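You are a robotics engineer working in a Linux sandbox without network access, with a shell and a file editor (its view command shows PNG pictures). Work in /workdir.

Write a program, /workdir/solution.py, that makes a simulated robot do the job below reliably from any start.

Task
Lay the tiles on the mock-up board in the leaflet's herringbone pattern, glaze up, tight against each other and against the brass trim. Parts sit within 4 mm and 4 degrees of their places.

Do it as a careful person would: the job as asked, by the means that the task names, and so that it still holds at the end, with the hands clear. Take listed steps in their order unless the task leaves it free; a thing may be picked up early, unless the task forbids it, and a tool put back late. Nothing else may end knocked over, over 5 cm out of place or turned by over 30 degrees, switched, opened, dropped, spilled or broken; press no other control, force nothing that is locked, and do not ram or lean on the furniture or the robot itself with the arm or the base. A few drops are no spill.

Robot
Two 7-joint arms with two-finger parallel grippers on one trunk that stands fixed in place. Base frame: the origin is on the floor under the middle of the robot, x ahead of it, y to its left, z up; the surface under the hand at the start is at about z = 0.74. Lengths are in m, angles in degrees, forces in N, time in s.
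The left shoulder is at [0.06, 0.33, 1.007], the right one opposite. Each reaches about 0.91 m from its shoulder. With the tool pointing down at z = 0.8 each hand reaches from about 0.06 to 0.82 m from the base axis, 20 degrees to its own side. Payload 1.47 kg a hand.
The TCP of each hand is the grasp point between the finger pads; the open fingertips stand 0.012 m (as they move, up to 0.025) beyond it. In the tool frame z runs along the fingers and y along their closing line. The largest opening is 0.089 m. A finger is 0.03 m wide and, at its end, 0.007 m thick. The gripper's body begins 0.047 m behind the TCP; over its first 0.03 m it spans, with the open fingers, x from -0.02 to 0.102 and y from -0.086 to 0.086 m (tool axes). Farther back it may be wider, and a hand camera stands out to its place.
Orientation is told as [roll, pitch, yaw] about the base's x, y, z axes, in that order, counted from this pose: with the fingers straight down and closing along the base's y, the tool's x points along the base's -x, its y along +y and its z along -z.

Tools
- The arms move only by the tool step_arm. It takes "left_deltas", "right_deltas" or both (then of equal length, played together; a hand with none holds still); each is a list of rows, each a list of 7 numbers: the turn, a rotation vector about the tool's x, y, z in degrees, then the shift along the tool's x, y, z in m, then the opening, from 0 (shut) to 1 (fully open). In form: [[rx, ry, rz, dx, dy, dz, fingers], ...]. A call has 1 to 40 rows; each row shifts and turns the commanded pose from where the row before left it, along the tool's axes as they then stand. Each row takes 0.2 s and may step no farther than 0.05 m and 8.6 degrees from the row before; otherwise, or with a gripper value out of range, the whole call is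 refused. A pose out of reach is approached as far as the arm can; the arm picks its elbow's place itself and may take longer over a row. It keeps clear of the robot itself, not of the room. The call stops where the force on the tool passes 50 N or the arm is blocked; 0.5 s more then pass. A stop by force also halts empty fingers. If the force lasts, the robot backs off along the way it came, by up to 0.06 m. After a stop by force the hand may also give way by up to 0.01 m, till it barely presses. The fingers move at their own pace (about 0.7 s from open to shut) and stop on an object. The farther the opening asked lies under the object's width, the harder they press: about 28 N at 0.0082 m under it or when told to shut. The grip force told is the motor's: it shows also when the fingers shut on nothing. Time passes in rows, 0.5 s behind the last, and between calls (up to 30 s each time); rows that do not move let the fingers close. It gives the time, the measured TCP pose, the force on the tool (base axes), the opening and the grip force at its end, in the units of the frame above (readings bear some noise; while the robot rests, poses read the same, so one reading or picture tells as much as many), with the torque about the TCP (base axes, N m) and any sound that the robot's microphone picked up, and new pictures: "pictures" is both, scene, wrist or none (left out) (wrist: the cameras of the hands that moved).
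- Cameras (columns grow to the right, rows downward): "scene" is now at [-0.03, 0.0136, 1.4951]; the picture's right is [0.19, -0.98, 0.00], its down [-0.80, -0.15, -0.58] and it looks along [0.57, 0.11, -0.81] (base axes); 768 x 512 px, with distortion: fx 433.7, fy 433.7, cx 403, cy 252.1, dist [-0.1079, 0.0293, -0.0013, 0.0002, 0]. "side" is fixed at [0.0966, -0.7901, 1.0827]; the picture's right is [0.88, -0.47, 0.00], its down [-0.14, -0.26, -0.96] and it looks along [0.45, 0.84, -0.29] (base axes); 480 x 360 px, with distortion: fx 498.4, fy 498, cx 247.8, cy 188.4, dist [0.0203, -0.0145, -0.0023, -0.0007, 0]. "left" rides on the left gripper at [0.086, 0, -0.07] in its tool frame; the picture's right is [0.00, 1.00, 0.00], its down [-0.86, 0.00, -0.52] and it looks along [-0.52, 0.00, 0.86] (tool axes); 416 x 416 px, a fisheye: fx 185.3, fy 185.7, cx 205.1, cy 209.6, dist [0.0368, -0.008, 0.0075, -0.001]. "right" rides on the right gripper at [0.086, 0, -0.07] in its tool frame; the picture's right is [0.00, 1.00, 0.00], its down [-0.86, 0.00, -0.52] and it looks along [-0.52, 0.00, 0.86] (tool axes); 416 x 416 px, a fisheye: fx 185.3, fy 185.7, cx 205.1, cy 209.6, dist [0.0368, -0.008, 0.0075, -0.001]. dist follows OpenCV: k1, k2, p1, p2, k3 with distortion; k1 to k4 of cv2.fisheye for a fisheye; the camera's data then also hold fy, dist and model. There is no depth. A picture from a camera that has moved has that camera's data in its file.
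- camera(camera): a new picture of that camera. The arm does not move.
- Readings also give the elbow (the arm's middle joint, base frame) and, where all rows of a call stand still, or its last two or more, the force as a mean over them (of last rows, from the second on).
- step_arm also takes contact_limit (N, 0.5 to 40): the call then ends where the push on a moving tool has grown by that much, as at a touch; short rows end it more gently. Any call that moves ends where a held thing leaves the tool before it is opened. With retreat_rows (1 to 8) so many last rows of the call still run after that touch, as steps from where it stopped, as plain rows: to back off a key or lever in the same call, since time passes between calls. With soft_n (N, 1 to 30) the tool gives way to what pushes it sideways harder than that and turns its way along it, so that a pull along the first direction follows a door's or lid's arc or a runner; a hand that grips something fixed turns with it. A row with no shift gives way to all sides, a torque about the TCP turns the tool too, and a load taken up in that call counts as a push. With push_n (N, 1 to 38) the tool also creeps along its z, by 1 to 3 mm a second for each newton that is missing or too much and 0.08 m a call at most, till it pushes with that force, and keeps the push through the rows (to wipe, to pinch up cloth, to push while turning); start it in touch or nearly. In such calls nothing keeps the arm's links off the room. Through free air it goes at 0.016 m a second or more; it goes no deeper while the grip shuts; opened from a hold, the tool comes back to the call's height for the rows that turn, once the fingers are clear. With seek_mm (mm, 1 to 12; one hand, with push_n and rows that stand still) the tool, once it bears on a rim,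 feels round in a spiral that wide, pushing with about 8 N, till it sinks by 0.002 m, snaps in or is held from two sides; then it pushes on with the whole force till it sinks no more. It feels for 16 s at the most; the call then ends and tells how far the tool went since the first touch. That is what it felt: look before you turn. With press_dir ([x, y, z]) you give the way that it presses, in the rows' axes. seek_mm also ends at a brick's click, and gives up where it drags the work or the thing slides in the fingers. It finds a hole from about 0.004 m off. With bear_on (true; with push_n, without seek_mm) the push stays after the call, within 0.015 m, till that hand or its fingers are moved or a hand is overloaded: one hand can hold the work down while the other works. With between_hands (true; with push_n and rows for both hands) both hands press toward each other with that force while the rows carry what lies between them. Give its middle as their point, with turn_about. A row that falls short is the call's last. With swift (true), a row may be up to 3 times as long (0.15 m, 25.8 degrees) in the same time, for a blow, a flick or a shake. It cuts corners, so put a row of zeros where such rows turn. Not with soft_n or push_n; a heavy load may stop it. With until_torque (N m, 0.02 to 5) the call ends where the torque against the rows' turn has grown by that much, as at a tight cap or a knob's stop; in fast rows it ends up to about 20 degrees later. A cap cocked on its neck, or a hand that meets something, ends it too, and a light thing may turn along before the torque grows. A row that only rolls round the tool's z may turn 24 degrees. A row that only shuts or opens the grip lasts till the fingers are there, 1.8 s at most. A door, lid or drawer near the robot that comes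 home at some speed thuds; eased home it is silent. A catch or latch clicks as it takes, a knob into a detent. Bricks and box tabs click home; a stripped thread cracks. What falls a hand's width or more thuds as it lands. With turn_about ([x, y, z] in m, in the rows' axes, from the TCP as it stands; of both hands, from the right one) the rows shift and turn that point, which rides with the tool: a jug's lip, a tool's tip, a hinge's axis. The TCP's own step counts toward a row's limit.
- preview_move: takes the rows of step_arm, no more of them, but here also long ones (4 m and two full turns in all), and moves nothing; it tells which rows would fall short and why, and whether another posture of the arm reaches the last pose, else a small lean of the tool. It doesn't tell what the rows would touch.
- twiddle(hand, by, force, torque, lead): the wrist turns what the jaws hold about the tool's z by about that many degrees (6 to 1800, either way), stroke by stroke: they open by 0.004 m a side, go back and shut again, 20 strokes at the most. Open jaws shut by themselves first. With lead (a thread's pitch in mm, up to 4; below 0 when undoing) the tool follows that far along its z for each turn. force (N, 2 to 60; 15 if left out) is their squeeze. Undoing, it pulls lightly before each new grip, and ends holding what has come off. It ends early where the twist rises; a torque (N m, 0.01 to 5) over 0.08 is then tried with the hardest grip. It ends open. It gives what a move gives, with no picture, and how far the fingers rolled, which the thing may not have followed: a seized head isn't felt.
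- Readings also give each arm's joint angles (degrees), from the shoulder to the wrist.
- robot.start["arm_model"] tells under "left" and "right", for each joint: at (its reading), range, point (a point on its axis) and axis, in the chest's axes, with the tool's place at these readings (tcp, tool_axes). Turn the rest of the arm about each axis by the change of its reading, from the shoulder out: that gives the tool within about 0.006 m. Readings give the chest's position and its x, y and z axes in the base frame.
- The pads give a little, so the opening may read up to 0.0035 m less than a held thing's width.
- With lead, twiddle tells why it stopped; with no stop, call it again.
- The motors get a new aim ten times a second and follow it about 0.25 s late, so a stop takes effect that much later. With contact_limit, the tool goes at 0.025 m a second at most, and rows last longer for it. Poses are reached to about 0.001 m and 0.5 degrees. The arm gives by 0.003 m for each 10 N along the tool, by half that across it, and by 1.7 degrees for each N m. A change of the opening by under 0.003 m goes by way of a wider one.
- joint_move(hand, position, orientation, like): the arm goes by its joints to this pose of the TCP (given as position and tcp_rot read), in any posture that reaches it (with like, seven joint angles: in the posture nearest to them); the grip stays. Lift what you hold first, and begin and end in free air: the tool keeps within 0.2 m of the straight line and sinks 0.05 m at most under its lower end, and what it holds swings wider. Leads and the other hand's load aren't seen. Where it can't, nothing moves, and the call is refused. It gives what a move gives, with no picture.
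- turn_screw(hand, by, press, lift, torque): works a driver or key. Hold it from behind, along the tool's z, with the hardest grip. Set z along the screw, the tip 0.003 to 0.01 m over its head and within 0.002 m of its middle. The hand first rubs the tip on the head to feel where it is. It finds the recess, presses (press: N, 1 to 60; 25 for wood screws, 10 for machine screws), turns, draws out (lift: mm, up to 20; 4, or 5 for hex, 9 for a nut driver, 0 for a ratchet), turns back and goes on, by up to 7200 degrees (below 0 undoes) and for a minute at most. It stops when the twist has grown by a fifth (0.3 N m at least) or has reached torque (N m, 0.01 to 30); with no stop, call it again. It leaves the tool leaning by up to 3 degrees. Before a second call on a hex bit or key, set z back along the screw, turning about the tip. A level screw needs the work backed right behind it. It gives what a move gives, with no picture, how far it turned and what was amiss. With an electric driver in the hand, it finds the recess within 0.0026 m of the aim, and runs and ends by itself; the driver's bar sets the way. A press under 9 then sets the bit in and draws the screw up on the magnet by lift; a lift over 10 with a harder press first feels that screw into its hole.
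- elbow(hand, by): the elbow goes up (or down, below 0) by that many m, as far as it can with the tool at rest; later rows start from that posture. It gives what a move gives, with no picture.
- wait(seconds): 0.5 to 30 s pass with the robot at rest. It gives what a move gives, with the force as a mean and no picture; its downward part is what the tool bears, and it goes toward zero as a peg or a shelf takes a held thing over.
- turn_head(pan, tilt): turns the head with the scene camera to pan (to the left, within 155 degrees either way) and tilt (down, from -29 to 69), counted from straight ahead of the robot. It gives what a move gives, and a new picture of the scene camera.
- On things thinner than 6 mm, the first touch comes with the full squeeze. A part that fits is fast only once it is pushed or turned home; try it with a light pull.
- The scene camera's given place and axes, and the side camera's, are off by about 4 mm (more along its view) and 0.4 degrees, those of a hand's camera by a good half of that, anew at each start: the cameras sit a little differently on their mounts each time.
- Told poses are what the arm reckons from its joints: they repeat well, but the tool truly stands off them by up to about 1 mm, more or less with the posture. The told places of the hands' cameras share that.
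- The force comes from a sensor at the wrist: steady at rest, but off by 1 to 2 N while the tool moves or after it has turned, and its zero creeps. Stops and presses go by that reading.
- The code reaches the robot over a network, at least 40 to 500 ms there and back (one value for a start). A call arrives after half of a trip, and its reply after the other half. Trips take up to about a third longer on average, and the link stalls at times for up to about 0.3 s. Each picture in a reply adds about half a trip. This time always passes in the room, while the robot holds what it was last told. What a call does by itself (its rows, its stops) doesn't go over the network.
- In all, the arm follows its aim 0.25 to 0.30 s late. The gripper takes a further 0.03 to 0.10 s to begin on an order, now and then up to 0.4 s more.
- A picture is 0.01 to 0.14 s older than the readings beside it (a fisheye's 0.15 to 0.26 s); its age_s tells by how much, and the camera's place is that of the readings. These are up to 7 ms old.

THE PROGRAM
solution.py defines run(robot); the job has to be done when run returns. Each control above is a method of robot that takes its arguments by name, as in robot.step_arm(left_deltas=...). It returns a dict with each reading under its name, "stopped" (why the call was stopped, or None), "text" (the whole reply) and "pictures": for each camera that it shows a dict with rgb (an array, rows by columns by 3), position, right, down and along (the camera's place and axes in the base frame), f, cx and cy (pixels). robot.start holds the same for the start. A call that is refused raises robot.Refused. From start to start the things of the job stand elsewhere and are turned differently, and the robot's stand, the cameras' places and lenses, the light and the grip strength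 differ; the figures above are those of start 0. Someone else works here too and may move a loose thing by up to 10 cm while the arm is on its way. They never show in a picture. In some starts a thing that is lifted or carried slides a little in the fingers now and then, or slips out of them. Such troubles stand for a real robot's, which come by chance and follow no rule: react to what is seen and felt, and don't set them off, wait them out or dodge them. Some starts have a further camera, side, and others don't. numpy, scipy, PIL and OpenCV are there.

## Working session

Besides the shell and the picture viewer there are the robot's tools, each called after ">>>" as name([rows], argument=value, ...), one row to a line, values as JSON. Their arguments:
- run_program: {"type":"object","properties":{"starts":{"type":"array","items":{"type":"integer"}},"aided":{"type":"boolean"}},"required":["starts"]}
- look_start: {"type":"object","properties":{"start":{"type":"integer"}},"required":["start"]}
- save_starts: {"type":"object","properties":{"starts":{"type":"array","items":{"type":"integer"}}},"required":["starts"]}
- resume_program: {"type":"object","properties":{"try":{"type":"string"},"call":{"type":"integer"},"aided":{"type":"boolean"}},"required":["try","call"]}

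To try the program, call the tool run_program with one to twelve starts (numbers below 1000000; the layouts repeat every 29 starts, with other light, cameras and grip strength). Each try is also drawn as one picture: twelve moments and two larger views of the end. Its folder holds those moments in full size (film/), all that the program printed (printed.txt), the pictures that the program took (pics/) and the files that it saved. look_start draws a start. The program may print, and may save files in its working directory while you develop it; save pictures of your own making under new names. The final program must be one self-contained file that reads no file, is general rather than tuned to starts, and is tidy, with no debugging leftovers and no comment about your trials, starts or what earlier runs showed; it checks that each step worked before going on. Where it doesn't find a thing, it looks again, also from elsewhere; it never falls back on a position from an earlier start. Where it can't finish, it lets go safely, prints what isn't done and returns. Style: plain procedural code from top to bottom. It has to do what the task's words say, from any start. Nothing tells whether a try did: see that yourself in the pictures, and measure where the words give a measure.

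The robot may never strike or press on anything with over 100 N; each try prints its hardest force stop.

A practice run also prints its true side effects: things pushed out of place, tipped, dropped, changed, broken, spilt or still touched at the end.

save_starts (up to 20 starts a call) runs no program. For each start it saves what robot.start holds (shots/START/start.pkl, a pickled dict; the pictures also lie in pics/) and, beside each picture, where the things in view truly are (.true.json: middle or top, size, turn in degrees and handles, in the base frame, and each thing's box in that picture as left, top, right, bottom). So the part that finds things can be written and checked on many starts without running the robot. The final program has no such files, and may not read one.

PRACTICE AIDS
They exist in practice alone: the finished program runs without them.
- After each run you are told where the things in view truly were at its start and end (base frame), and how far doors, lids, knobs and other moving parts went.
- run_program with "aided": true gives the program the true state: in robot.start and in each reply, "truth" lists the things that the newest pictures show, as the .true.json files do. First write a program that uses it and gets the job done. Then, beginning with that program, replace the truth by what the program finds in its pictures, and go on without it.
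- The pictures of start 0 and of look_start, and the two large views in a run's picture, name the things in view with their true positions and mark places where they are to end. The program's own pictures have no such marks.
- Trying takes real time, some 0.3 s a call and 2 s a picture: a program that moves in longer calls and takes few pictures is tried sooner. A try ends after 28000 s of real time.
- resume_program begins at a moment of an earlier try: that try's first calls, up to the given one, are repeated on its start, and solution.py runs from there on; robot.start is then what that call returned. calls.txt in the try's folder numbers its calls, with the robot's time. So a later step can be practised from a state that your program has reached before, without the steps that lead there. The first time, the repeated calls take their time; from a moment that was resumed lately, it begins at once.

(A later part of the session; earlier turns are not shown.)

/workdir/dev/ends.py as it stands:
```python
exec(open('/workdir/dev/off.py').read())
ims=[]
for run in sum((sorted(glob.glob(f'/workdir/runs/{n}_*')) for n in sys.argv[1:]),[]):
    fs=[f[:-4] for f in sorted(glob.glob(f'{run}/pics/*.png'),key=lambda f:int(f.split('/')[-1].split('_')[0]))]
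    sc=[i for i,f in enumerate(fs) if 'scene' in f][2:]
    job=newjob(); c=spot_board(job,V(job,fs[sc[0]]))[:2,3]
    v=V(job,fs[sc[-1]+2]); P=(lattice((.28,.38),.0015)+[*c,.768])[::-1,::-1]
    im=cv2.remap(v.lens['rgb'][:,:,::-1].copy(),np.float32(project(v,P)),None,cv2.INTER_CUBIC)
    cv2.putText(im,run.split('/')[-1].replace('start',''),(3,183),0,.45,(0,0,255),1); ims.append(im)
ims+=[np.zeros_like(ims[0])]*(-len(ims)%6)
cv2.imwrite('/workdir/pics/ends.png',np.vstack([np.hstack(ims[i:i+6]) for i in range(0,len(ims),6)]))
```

>>> run_program(starts=[508328,264674,491381,375868,246235,979361,14492,98435,192049,955548])

```text
start 508328: the program ran to its end; ended at 1044 s after 406 calls; force stops 0; side effects: none; picture: runs/036_start508328/film.png
truly, at the start (base frame, m): green half tile middle [0.675, -0.384, 0.745], turned -162.0 degrees; white backsplash tile middle [0.758, 0.265, 0.745], turned -177.0 degrees; white backsplash tile middle [0.782, -0.357, 0.745], turned -88.0 degrees; white half tile middle [0.505, -0.216, 0.745], turned -72.0 degrees; green half tile middle [0.846, 0.107, 0.745], turned -159.0 degrees; green backsplash tile middle [0.516, 0.382, 0.745], turned -119.0 degrees; green backsplash tile middle [0.701, -0.263, 0.745], turned -98.0 degrees; green backsplash tile middle [0.405, 0.209, 0.745], turned -173.0 degrees; green half tile middle [0.615, 0.456, 0.745], turned 13.0 degrees; white half tile middle [0.519, -0.484, 0.745], turned 118.0 degrees; white backsplash tile middle [0.61, -0.257, 0.745], turned -96.0 degrees; white backsplash tile middle [0.86, 0.432, 0.745], turned -23.0 degrees; white backsplash tile middle [0.63, 0.274, 0.745], turned -88.0 degrees; green half tile middle [0.522, -0.361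, 0.745], turned -106.0 degrees; green backsplash tile middle [0.735, 0.439, 0.745], turned -69.0 degrees
truly, at the end (base frame, m): green half tile middle [0.735, -0.073, 0.763], turned -180.0 degrees; white backsplash tile middle [0.686, 0.101, 0.763], turned 90.0 degrees; white backsplash tile middle [0.585, 0.001, 0.763], turned 90.0 degrees; white half tile middle [0.636, 0.126, 0.763], turned 0.0 degrees; green half tile middle [0.585, -0.073, 0.763], turned 90.0 degrees; green backsplash tile middle [0.71, -0.024, 0.763], turned -180.0 degrees; green backsplash tile middle [0.611, 0.076, 0.763], turned 180.0 degrees; green backsplash tile middle [0.611, -0.123, 0.763], turned 0.0 degrees; green half tile middle [0.735, 0.126, 0.763], turned 0.0 degrees; white half tile middle [0.735, -0.123, 0.763], turned -180.0 degrees; white backsplash tile middle [0.686, -0.099, 0.763], turned -90.0 degrees; white backsplash tile middle [0.636, -0.049, 0.763], turned -90.0 degrees; white backsplash tile middle [0.735, 0.051, 0.763], turned -90.0 degrees; green half tile middle [0.586, 0.126, 0.763], turned -90.0 degrees; green backsplash tile middle [0.661, 0.026, 0.763], turned 0.0 degrees
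Setback: a finger met something beside the white tile
All 15 tiles are laid and checked.

start 264674: the program ran to its end; ended at 1045 s after 393 calls; force stops 0; side effects: none; picture: runs/036_start264674/film.png
truly, at the start (base frame, m): green half tile middle [0.649, -0.355, 0.745], turned -55.0 degrees; white backsplash tile middle [0.694, 0.324, 0.745], turned 30.0 degrees; white backsplash tile middle [0.772, -0.248, 0.745], turned -69.0 degrees; white half tile middle [0.331, -0.046, 0.745], turned 67.0 degrees; green half tile middle [0.805, 0.308, 0.745], turned 66.0 degrees; green backsplash tile middle [0.47, 0.577, 0.745], turned -4.0 degrees; green backsplash tile middle [0.673, -0.187, 0.745], turned -92.0 degrees; green backsplash tile middle [0.459, 0.412, 0.745], turned 89.0 degrees; green half tile middle [0.537, 0.406, 0.745], turned 179.0 degrees; white half tile middle [0.534, -0.408, 0.745], turned -14.0 degrees; white backsplash tile middle [0.551, -0.193, 0.745], turned -21.0 degrees; white backsplash tile middle [0.828, 0.465, 0.745], turned -47.0 degrees; white backsplash tile middle [0.542, 0.309, 0.745], turned -106.0 degrees; green half tile middle [0.547, -0.31, 0.745], turned -62.0 degrees; green backsplash tile middle [0.669, 0.484, 0.745], turned -77.0 degrees
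truly, at the end (base frame, m): green half tile middle [0.536, -0.023, 0.763], turned 0.0 degrees; white backsplash tile middle [0.636, 0.151, 0.763], turned 90.0 degrees; white backsplash tile middle [0.585, 0.002, 0.763], turned -90.0 degrees; white half tile middle [0.586, 0.176, 0.763], turned 90.0 degrees; green half tile middle [0.685, -0.023, 0.763], turned 0.0 degrees; green backsplash tile middle [0.561, -0.073, 0.763], turned 0.0 degrees; green backsplash tile middle [0.561, 0.126, 0.763], turned 180.0 degrees; green backsplash tile middle [0.611, 0.076, 0.763], turned 180.0 degrees; green half tile middle [0.685, 0.176, 0.763], turned -180.0 degrees; white half tile middle [0.685, -0.073, 0.763], turned 0.0 degrees; white backsplash tile middle [0.636, -0.049, 0.763], turned -90.0 degrees; white backsplash tile middle [0.536, 0.051, 0.763], turned -90.0 degrees; white backsplash tile middle [0.685, 0.101, 0.763], turned -90.0 degrees; green half tile middle [0.536, 0.176, 0.763], turned 0.0 degrees; green backsplash tile middle [0.66, 0.026, 0.763], turned 0.0 degrees
Setback: the green half tile slipped out of the fingers
Setback: the white half tile slipped out of the fingers
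All 15 tiles are laid and checked.

start 491381: the program ran to its end; ended at 987 s after 380 calls; force stops 0; side effects: none; picture: runs/036_start491381/film.png
truly, at the start (base frame, m): green half tile middle [0.681, -0.416, 0.745], turned 120.0 degrees; white backsplash tile middle [0.829, 0.168, 0.745], turned -59.0 degrees; white backsplash tile middle [0.859, -0.198, 0.745], turned -87.0 degrees; white half tile middle [0.47, -0.317, 0.745], turned 94.0 degrees; green half tile middle [0.711, 0.267, 0.745], turned -79.0 degrees; green backsplash tile middle [0.511, 0.415, 0.745], turned 32.0 degrees; green backsplash tile middle [0.764, -0.247, 0.745], turned -80.0 degrees; green backsplash tile middle [0.319, 0.183, 0.745], turned -116.0 degrees; green half tile middle [0.614, 0.379, 0.745], turned 79.0 degrees; white half tile middle [0.597, -0.41, 0.745], turned 162.0 degrees; white backsplash tile middle [0.637, -0.291, 0.745], turned -79.0 degrees; white backsplash tile middle [0.889, 0.355, 0.745], turned -20.0 degrees; white backsplash tile middle [0.479, 0.267, 0.745], turned -78.0 degrees; green half tile middle [0.456, -0.414, 0.745], turned 36.0 degrees; green backsplash tile middle [0.763, 0.407, 0.745], turned -108.0 degrees
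truly, at the end (base frame, m): green half tile middle [0.735, -0.074, 0.763], turned -180.0 degrees; white backsplash tile middle [0.635, -0.049, 0.763], turned -90.0 degrees; white backsplash tile middle [0.586, 0.001, 0.763], turned -90.0 degrees; white half tile middle [0.636, 0.125, 0.763], turned 90.0 degrees; green half tile middle [0.735, 0.125, 0.763], turned -90.0 degrees; green backsplash tile middle [0.661, 0.026, 0.763], turned 0.0 degrees; green backsplash tile middle [0.71, -0.024, 0.763], turned -180.0 degrees; green backsplash tile middle [0.611, 0.076, 0.763], turned 0.0 degrees; green half tile middle [0.586, 0.125, 0.763], turned 90.0 degrees; white half tile middle [0.735, -0.123, 0.763], turned -180.0 degrees; white backsplash tile middle [0.686, 0.1, 0.763], turned -90.0 degrees; white backsplash tile middle [0.686, -0.099, 0.763], turned -90.0 degrees; white backsplash tile middle [0.735, 0.051, 0.763], turned -90.0 degrees; green half tile middle [0.586, -0.073, 0.763], turned 90.0 degrees; green backsplash tile middle [0.611, -0.124, 0.763], turned -180.0 degrees
Setback: a finger met something beside the white tile
All 15 tiles are laid and checked.

start 375868: the program ran to its end; ended at 1018 s after 389 calls; force stops 0; side effects: none; picture: runs/036_start375868/film.png
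truly, at the start (base frame, m): green half tile middle [0.592, -0.362, 0.745], turned 92.0 degrees; white backsplash tile middle [0.659, 0.367, 0.745], turned -90.0 degrees; white backsplash tile middle [0.866, -0.149, 0.745], turned -79.0 degrees; white half tile middle [0.441, -0.145, 0.745], turned -40.0 degrees; green half tile middle [0.752, 0.311, 0.745], turned 142.0 degrees; green backsplash tile middle [0.411, 0.493, 0.745], turned 129.0 degrees; green backsplash tile middle [0.725, -0.151, 0.745], turned -92.0 degrees; green backsplash tile middle [0.394, 0.275, 0.745], turned -33.0 degrees; green half tile middle [0.469, 0.385, 0.745], turned -15.0 degrees; white half tile middle [0.76, -0.249, 0.745], turned -104.0 degrees; white backsplash tile middle [0.61, -0.151, 0.745], turned -102.0 degrees; white backsplash tile middle [0.828, 0.471, 0.745], turned 105.0 degrees; white backsplash tile middle [0.57, 0.368, 0.745], turned -90.0 degrees; green half tile middle [0.345, -0.202, 0.745], turned -107.0 degrees; green backsplash tile middle [0.715, 0.514, 0.745], turned -114.0 degrees
truly, at the end (base frame, m): green half tile middle [0.685, 0.027, 0.763], turned 90.0 degrees; white backsplash tile middle [0.685, 0.151, 0.763], turned -90.0 degrees; white backsplash tile middle [0.585, 0.052, 0.763], turned -90.0 degrees; white half tile middle [0.586, 0.226, 0.763], turned 0.0 degrees; green half tile middle [0.685, 0.226, 0.763], turned -180.0 degrees; green backsplash tile middle [0.611, 0.126, 0.763], turned 0.0 degrees; green backsplash tile middle [0.66, 0.076, 0.763], turned -180.0 degrees; green backsplash tile middle [0.561, 0.176, 0.763], turned 0.0 degrees; green half tile middle [0.536, 0.226, 0.763], turned 0.0 degrees; white half tile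 middle [0.685, -0.023, 0.763], turned -90.0 degrees; white backsplash tile middle [0.636, 0.001, 0.763], turned -90.0 degrees; white backsplash tile middle [0.536, 0.101, 0.763], turned 90.0 degrees; white backsplash tile middle [0.636, 0.201, 0.763], turned -90.0 degrees; green half tile middle [0.535, 0.027, 0.763], turned -90.0 degrees; green backsplash tile middle [0.561, -0.023, 0.763], turned -180.0 degrees
Setback: the green tile slipped out of the fingers
All 15 tiles are laid and checked.

start 246235: the program ran to its end; ended at 1101 s after 403 calls; force stops 0; side effects: none; picture: runs/036_start246235/film.png
truly, at the start (base frame, m): green half tile middle [0.643, -0.376, 0.745], turned 13.0 degrees; white backsplash tile middle [0.673, 0.356, 0.745], turned -78.0 degrees; white backsplash tile middle [0.751, -0.209, 0.745], turned 97.0 degrees; white half tile middle [0.435, -0.165, 0.745], turned -7.0 degrees; green half tile middle [0.758, 0.255, 0.745], turned -107.0 degrees; green backsplash tile middle [0.456, 0.541, 0.745], turned 130.0 degrees; green backsplash tile middle [0.664, -0.206, 0.745], turned -97.0 degrees; green backsplash tile middle [0.398, 0.267, 0.745], turned -148.0 degrees; green half tile middle [0.58, 0.428, 0.745], turned -20.0 degrees; white half tile middle [0.526, -0.382, 0.745], turned 133.0 degrees; white backsplash tile middle [0.562, -0.196, 0.745], turned -87.0 degrees; white backsplash tile middle [0.856, 0.324, 0.745], turned -122.0 degrees; white backsplash tile middle [0.531, 0.316, 0.745], turned -119.0 degrees; green half tile middle [0.295, -0.262, 0.745], turned -169.0 degrees; green backsplash tile middle [0.748, 0.495, 0.745], turned -178.0 degrees
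truly, at the end (base frame, m): green half tile middle [0.536, 0.176, 0.763], turned 0.0 degrees; white backsplash tile middle [0.685, 0.101, 0.763], turned -90.0 degrees; white backsplash tile middle [0.585, 0.001, 0.763], turned 90.0 degrees; white half tile middle [0.586, 0.176, 0.763], turned 0.0 degrees; green half tile middle [0.536, -0.023, 0.763], turned 180.0 degrees; green backsplash tile middle [0.611, 0.076, 0.763], turned 180.0 degrees; green backsplash tile middle [0.561, 0.126, 0.763], turned 180.0 degrees; green backsplash tile middle [0.66, 0.026, 0.763], turned -180.0 degrees; green half tile middle [0.685, 0.176, 0.763], turned 0.0 degrees; white half tile middle [0.685, -0.073, 0.763], turned -180.0 degrees; white backsplash tile middle [0.636, -0.048, 0.763], turned -90.0 degrees; white backsplash tile middle [0.535, 0.051, 0.763], turned -90.0 degrees; white backsplash tile middle [0.636, 0.151, 0.763], turned -90.0 degrees; green half tile middle [0.685, -0.023, 0.763], turned -180.0 degrees; green backsplash tile middle [0.561, -0.073, 0.763], turned -180.0 degrees
Setback: the green half tile slipped out of the fingers
Setback: the white tile slipped out of the fingers
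Setback: the white tile slipped out of the fingers
All 15 tiles are laid and checked.

start 979361: the program ran to its end; ended at 1036 s after 360 calls; force stops 0; side effects: none; picture: runs/036_start979361/film.png
truly, at the start (base frame, m): green half tile middle [0.739, -0.317, 0.745], turned -160.0 degrees; white backsplash tile middle [0.714, 0.327, 0.745], turned -88.0 degrees; white backsplash tile middle [0.856, -0.206, 0.745], turned -144.0 degrees; white half tile middle [0.466, -0.092, 0.745], turned -46.0 degrees; green half tile middle [0.82, 0.397, 0.745], turned -157.0 degrees; green backsplash tile middle [0.46, 0.454, 0.745], turned 87.0 degrees; green backsplash tile middle [0.717, -0.215, 0.745], turned -84.0 degrees; green backsplash tile middle [0.467, 0.304, 0.745], turned -73.0 degrees; green half tile middle [0.556, 0.488, 0.745], turned 1.0 degrees; white half tile middle [0.647, -0.349, 0.745], turned 5.0 degrees; white backsplash tile middle [0.583, -0.207, 0.745], turned -70.0 degrees; white backsplash tile middle [0.908, 0.489, 0.745], turned 173.0 degrees; white backsplash tile middle [0.588, 0.377, 0.745], turned 117.0 degrees; green half tile middle [0.516, -0.323, 0.745], turned 68.0 degrees; green backsplash tile middle [0.712, 0.457, 0.745], turned -114.0 degrees
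truly, at the end (base frame, m): green half tile middle [0.735, -0.023, 0.763], turned -180.0 degrees; white backsplash tile middle [0.735, 0.101, 0.763], turned -90.0 degrees; white backsplash tile middle [0.636, 0.001, 0.763], turned -90.0 degrees; white half tile middle [0.636, 0.175, 0.763], turned 0.0 degrees; green half tile middle [0.586, -0.023, 0.763], turned 180.0 degrees; green backsplash tile middle [0.71, 0.026, 0.763], turned -180.0 degrees; green backsplash tile middle [0.661, 0.076, 0.763], turned 180.0 degrees; green backsplash tile middle [0.61, 0.126, 0.763], turned 0.0 degrees; green half tile middle [0.735, 0.175, 0.763], turned 0.0 degrees; white half tile middle [0.735, -0.073, 0.763], turned 0.0 degrees; white backsplash tile middle [0.686, -0.049, 0.763], turned -90.0 degrees; white backsplash tile middle [0.585, 0.051, 0.763], turned 90.0 degrees; white backsplash tile middle [0.686, 0.15, 0.763], turned 90.0 degrees; green half tile middle [0.586, 0.175, 0.763], turned 90.0 degrees; green backsplash tile middle [0.611, -0.073, 0.763], turned 180.0 degrees
Setback: a finger met something beside the green half tile
All 15 tiles are laid and checked.

start 14492: the program ran to its end; ended at 1082 s after 409 calls; force stops 0; side effects: none; picture: runs/036_start14492/film.png
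truly, at the start (base frame, m): green half tile middle [0.729, -0.315, 0.745], turned -117.0 degrees; white backsplash tile middle [0.705, 0.327, 0.745], turned 90.0 degrees; white backsplash tile middle [0.864, -0.245, 0.745], turned 17.0 degrees; white half tile middle [0.339, -0.138, 0.745], turned 115.0 degrees; green half tile middle [0.818, 0.287, 0.745], turned -95.0 degrees; green backsplash tile middle [0.524, 0.502, 0.745], turned -94.0 degrees; green backsplash tile middle [0.734, -0.205, 0.745], turned -64.0 degrees; green backsplash tile middle [0.437, 0.36, 0.745], turned 97.0 degrees; green half tile middle [0.657, 0.575, 0.745], turned -158.0 degrees; white half tile middle [0.562, -0.288, 0.745], turned 47.0 degrees; white backsplash tile middle [0.567, -0.205, 0.745], turned 171.0 degrees; white backsplash tile middle [0.827, 0.517, 0.745], turned 130.0 degrees; white backsplash tile middle [0.553, 0.342, 0.745], turned -90.0 degrees; green half tile middle [0.398, -0.365, 0.745], turned 176.0 degrees; green backsplash tile middle [0.622, 0.417, 0.745], turned -95.0 degrees
truly, at the end (base frame, m): green half tile middle [0.735, -0.023, 0.763], turned -90.0 degrees; white backsplash tile middle [0.735, 0.101, 0.763], turned 90.0 degrees; white backsplash tile middle [0.635, 0.002, 0.763], turned 90.0 degrees; white half tile middle [0.735, -0.074, 0.763], turned 90.0 degrees; green half tile middle [0.586, 0.176, 0.763], turned 180.0 degrees; green backsplash tile middle [0.611, -0.074, 0.763], turned -180.0 degrees; green backsplash tile middle [0.661, 0.076, 0.763], turned 180.0 degrees; green backsplash tile middle [0.611, 0.126, 0.763], turned 180.0 degrees; green half tile middle [0.735, 0.176, 0.763], turned 90.0 degrees; white half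 tile middle [0.636, 0.176, 0.763], turned -180.0 degrees; white backsplash tile middle [0.686, -0.049, 0.763], turned 90.0 degrees; white backsplash tile middle [0.586, 0.051, 0.763], turned 90.0 degrees; white backsplash tile middle [0.686, 0.151, 0.763], turned -90.0 degrees; green half tile middle [0.586, -0.023, 0.763], turned 180.0 degrees; green backsplash tile middle [0.71, 0.026, 0.763], turned 0.0 degrees
Setback: the green half tile slipped out of the fingers
Setback: the white half tile slipped out of the fingers
Setback: the white half tile slipped out of the fingers
All 15 tiles are laid and checked.

start 98435: the program ran to its end; ended at 965 s after 368 calls; force stops 0; side effects: none; picture: runs/036_start98435/film.png
truly, at the start (base frame, m): green half tile middle [0.602, -0.298, 0.745], turned -14.0 degrees; white backsplash tile middle [0.672, 0.356, 0.745], turned -96.0 degrees; white backsplash tile middle [0.765, -0.108, 0.745], turned -136.0 degrees; white half tile middle [0.324, -0.101, 0.745], turned 78.0 degrees; green half tile middle [0.755, 0.329, 0.745], turned 127.0 degrees; green backsplash tile middle [0.443, 0.515, 0.745], turned -79.0 degrees; green backsplash tile middle [0.658, -0.167, 0.745], turned -98.0 degrees; green backsplash tile middle [0.391, 0.283, 0.745], turned 66.0 degrees; green half tile middle [0.597, 0.489, 0.745], turned -180.0 degrees; white half tile middle [0.428, -0.201, 0.745], turned -130.0 degrees; white backsplash tile middle [0.533, -0.178, 0.745], turned -136.0 degrees; white backsplash tile middle [0.754, 0.503, 0.745], turned 70.0 degrees; white backsplash tile middle [0.495, 0.352, 0.745], turned -74.0 degrees; green half tile middle [0.339, -0.193, 0.745], turned -152.0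 degrees; green backsplash tile middle [0.662, 0.502, 0.745], turned -90.0 degrees
truly, at the end (base frame, m): green half tile middle [0.685, 0.026, 0.763], turned 0.0 degrees; white backsplash tile middle [0.685, 0.151, 0.763], turned -90.0 degrees; white backsplash tile middle [0.536, 0.101, 0.763], turned -90.0 degrees; white half tile middle [0.685, -0.023, 0.763], turned 90.0 degrees; green half tile middle [0.536, 0.226, 0.763], turned 0.0 degrees; green backsplash tile middle [0.561, -0.023, 0.763], turned -180.0 degrees; green backsplash tile middle [0.611, 0.126, 0.763], turned 180.0 degrees; green backsplash tile middle [0.561, 0.176, 0.763], turned 180.0 degrees; green half tile middle [0.685, 0.226, 0.763], turned -180.0 degrees; white half tile middle [0.586, 0.226, 0.763], turned -90.0 degrees; white backsplash tile middle [0.636, 0.001, 0.763], turned -90.0 degrees; white backsplash tile middle [0.585, 0.052, 0.763], turned 90.0 degrees; white backsplash tile middle [0.636, 0.201, 0.763], turned -90.0 degrees; green half tile middle [0.535, 0.027, 0.763], turned 180.0 degrees; green backsplash tile middle [0.66, 0.076, 0.763], turned 0.0 degrees
Setback: the fingers did not close on the green half tile
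All 15 tiles are laid and checked.

start 192049: the program ran to its end; ended at 940 s after 364 calls; force stops 0; side effects: none; picture: runs/036_start192049/film.png
truly, at the start (base frame, m): green half tile middle [0.721, -0.376, 0.745], turned -28.0 degrees; white backsplash tile middle [0.664, 0.295, 0.745], turned 74.0 degrees; white backsplash tile middle [0.777, -0.221, 0.745], turned -5.0 degrees; white half tile middle [0.417, -0.269, 0.745], turned -50.0 degrees; green half tile middle [0.757, 0.356, 0.745], turned -45.0 degrees; green backsplash tile middle [0.398, 0.465, 0.745], turned -109.0 degrees; green backsplash tile middle [0.655, -0.25, 0.745], turned -90.0 degrees; green backsplash tile middle [0.447, 0.317, 0.745], turned -179.0 degrees; green half tile middle [0.526, 0.438, 0.745], turned 178.0 degrees; white half tile middle [0.618, -0.413, 0.745], turned -151.0 degrees; white backsplash tile middle [0.557, -0.208, 0.745], turned -12.0 degrees; white backsplash tile middle [0.747, 0.462, 0.745], turned 80.0 degrees; white backsplash tile middle [0.543, 0.3, 0.745], turned -92.0 degrees; green half tile middle [0.576, -0.292, 0.745], turned -111.0 degrees; green backsplash tile middle [0.667, 0.443, 0.745], turned -85.0 degrees
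truly, at the end (base frame, m): green half tile middle [0.685, -0.023, 0.763], turned 0.0 degrees; white backsplash tile middle [0.685, 0.101, 0.763], turned 90.0 degrees; white backsplash tile middle [0.535, 0.051, 0.763], turned 90.0 degrees; white half tile middle [0.586, 0.176, 0.763], turned -90.0 degrees; green half tile middle [0.535, -0.023, 0.763], turned 0.0 degrees; green backsplash tile middle [0.561, -0.073, 0.763], turned -180.0 degrees; green backsplash tile middle [0.611, 0.076, 0.763], turned 180.0 degrees; green backsplash tile middle [0.66, 0.026, 0.763], turned -180.0 degrees; green half tile middle [0.685, 0.176, 0.763], turned -180.0 degrees; white half tile middle [0.685, -0.073, 0.763], turned -90.0 degrees; white backsplash tile middle [0.585, 0.002, 0.763], turned 90.0 degrees; white backsplash tile middle [0.636, 0.151, 0.763], turned 90.0 degrees; white backsplash tile middle [0.636, -0.048, 0.763], turned -90.0 degrees; green half tile middle [0.536, 0.176, 0.763], turned -90.0 degrees; green backsplash tile middle [0.561, 0.126, 0.763], turned 0.0 degrees
Setback: a finger met something beside the green half tile
All 15 tiles are laid and checked.

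start 955548: the program ran to its end; ended at 952 s after 380 calls; force stops 0; side effects: none; picture: runs/036_start955548/film.png
truly, at the start (base frame, m): green half tile middle [0.688, -0.384, 0.745], turned -144.0 degrees; white backsplash tile middle [0.784, 0.148, 0.745], turned -92.0 degrees; white backsplash tile middle [0.751, -0.263, 0.745], turned 92.0 degrees; white half tile middle [0.402, -0.197, 0.745], turned -92.0 degrees; green half tile middle [0.741, 0.273, 0.745], turned -97.0 degrees; green backsplash tile middle [0.343, 0.436, 0.745], turned -153.0 degrees; green backsplash tile middle [0.64, -0.254, 0.745], turned -103.0 degrees; green backsplash tile middle [0.334, 0.216, 0.745], turned -176.0 degrees; green half tile middle [0.689, 0.455, 0.745], turned -88.0 degrees; white half tile middle [0.466, -0.467, 0.745], turned -44.0 degrees; white backsplash tile middle [0.536, -0.272, 0.745], turned -48.0 degrees; white backsplash tile middle [0.79, 0.392, 0.745], turned 59.0 degrees; white backsplash tile middle [0.497, 0.324, 0.745], turned -57.0 degrees; green half tile middle [0.361, -0.313, 0.745], turned 25.0 degrees; green backsplash tile middle [0.637, 0.296, 0.745], turned -78.0 degrees
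truly, at the end (base frame, m): green half tile middle [0.685, -0.073, 0.763], turned -90.0 degrees; white backsplash tile middle [0.536, 0.001, 0.763], turned -90.0 degrees; white backsplash tile middle [0.636, 0.101, 0.763], turned 90.0 degrees; white half tile middle [0.586, 0.126, 0.763], turned -90.0 degrees; green half tile middle [0.685, 0.126, 0.763], turned -90.0 degrees; green backsplash tile middle [0.56, -0.123, 0.763], turned 180.0 degrees; green backsplash tile middle [0.611, 0.026, 0.763], turned 180.0 degrees; green backsplash tile middle [0.66, -0.024, 0.763], turned -180.0 degrees; green half tile middle [0.536, 0.126, 0.763], turned -90.0 degrees; white half tile middle [0.685, -0.123, 0.763], turned 0.0 degrees; white backsplash tile middle [0.636, -0.099, 0.763], turned -90.0 degrees; white backsplash tile middle [0.585, -0.048, 0.763], turned 90.0 degrees; white backsplash tile middle [0.685, 0.051, 0.763], turned -90.0 degrees; green half tile middle [0.536, -0.073, 0.763], turned 0.0 degrees; green backsplash tile middle [0.561, 0.076, 0.763], turned 0.0 degrees
Setback: the fingers did not close on the green tile
All 15 tiles are laid and checked.
```

```bash
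cd /workdir; md5sum solution.py runs/036_start955548/solution.py; python3 dev/ends.py 035 036; cat runs/03[3-6]_*/printed.txt | sed -E 's/(green|white)( half)? tile/tile/' | sort | uniq -c; echo "tries with slips: $(grep -l slipped runs/03[3-6]_*/printed.txt | wc -l)"; grep -nE "open\(|pickle|truth|imwrite|\.save|np\.load|sleep" solution.py; grep -n "#" solution.py | grep -v -- "-----"
```

```text
a0e668a4fce398feba16ea7e8dbecb3b  solution.py
a0e668a4fce398feba16ea7e8dbecb3b  runs/036_start955548/solution.py
     32 All 15 tiles are laid and checked.
      5 Setback: a finger met something beside the tile
      5 Setback: the fingers did not close on the tile
     26 Setback: the tile slipped out of the fingers
tries with slips: 17
24:# The leaflet's steps 2 to 6, a line each: colour, row and column from the trim's corner, rows, columns.
266:        image[round(picture["cy"] + 0.6 * picture["f"]):] = 0  # the gripper's own body
298:    slope = np.hypot(norm(change, axis=2), change @ [1, -1, 0])  # green on grey may differ by its hue alone
801:    with suppress(Setback):  # an arm that falls short on the direct way still gets there by its joints
1124:    for opening in (TOUCH_OPENING, GRIP_OPENING):  # lightly first: shut on nothing, the tips would reach the table
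1453:            if job.at_work_on is None:  # no tile is to blame, so all of them get another chance
```

View /workdir/pics/ends.png

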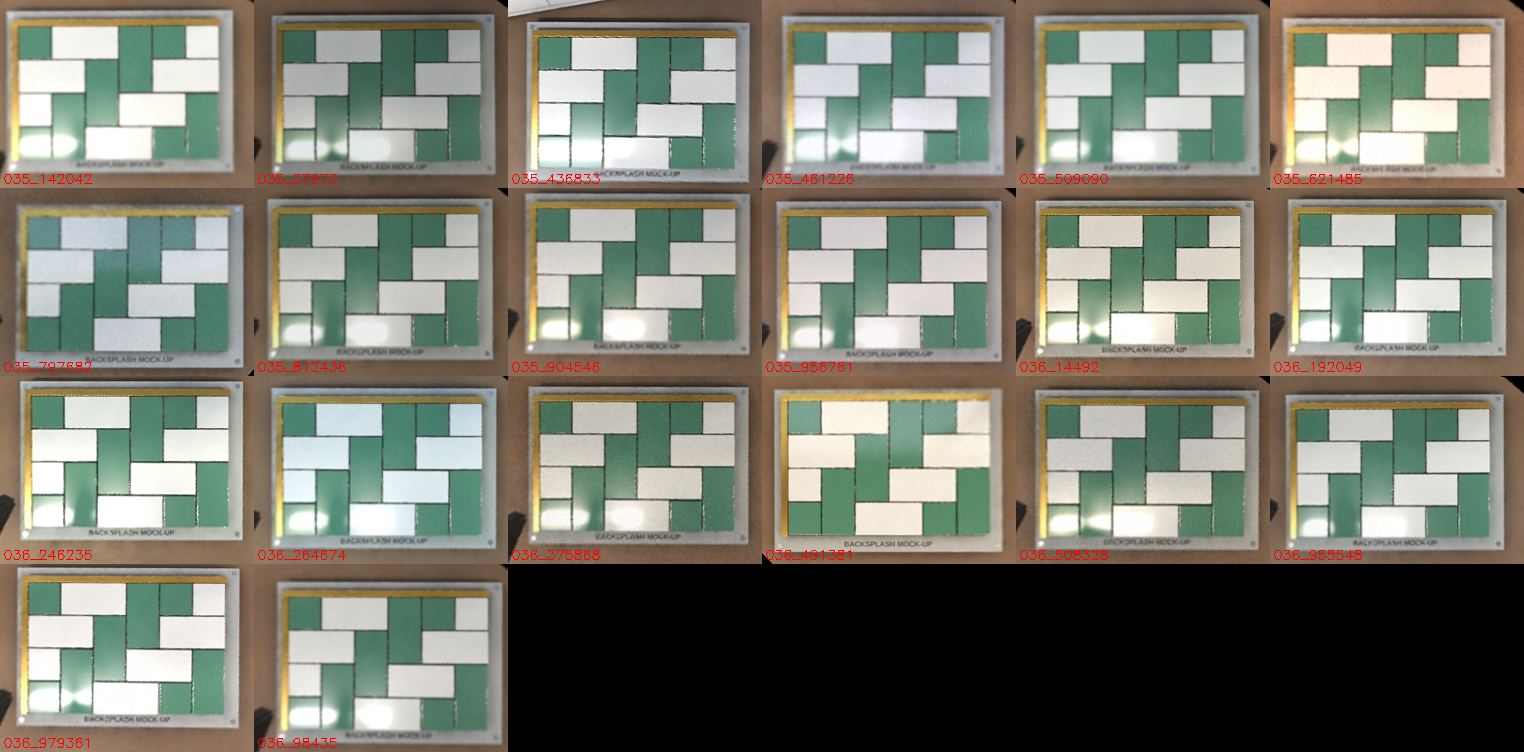

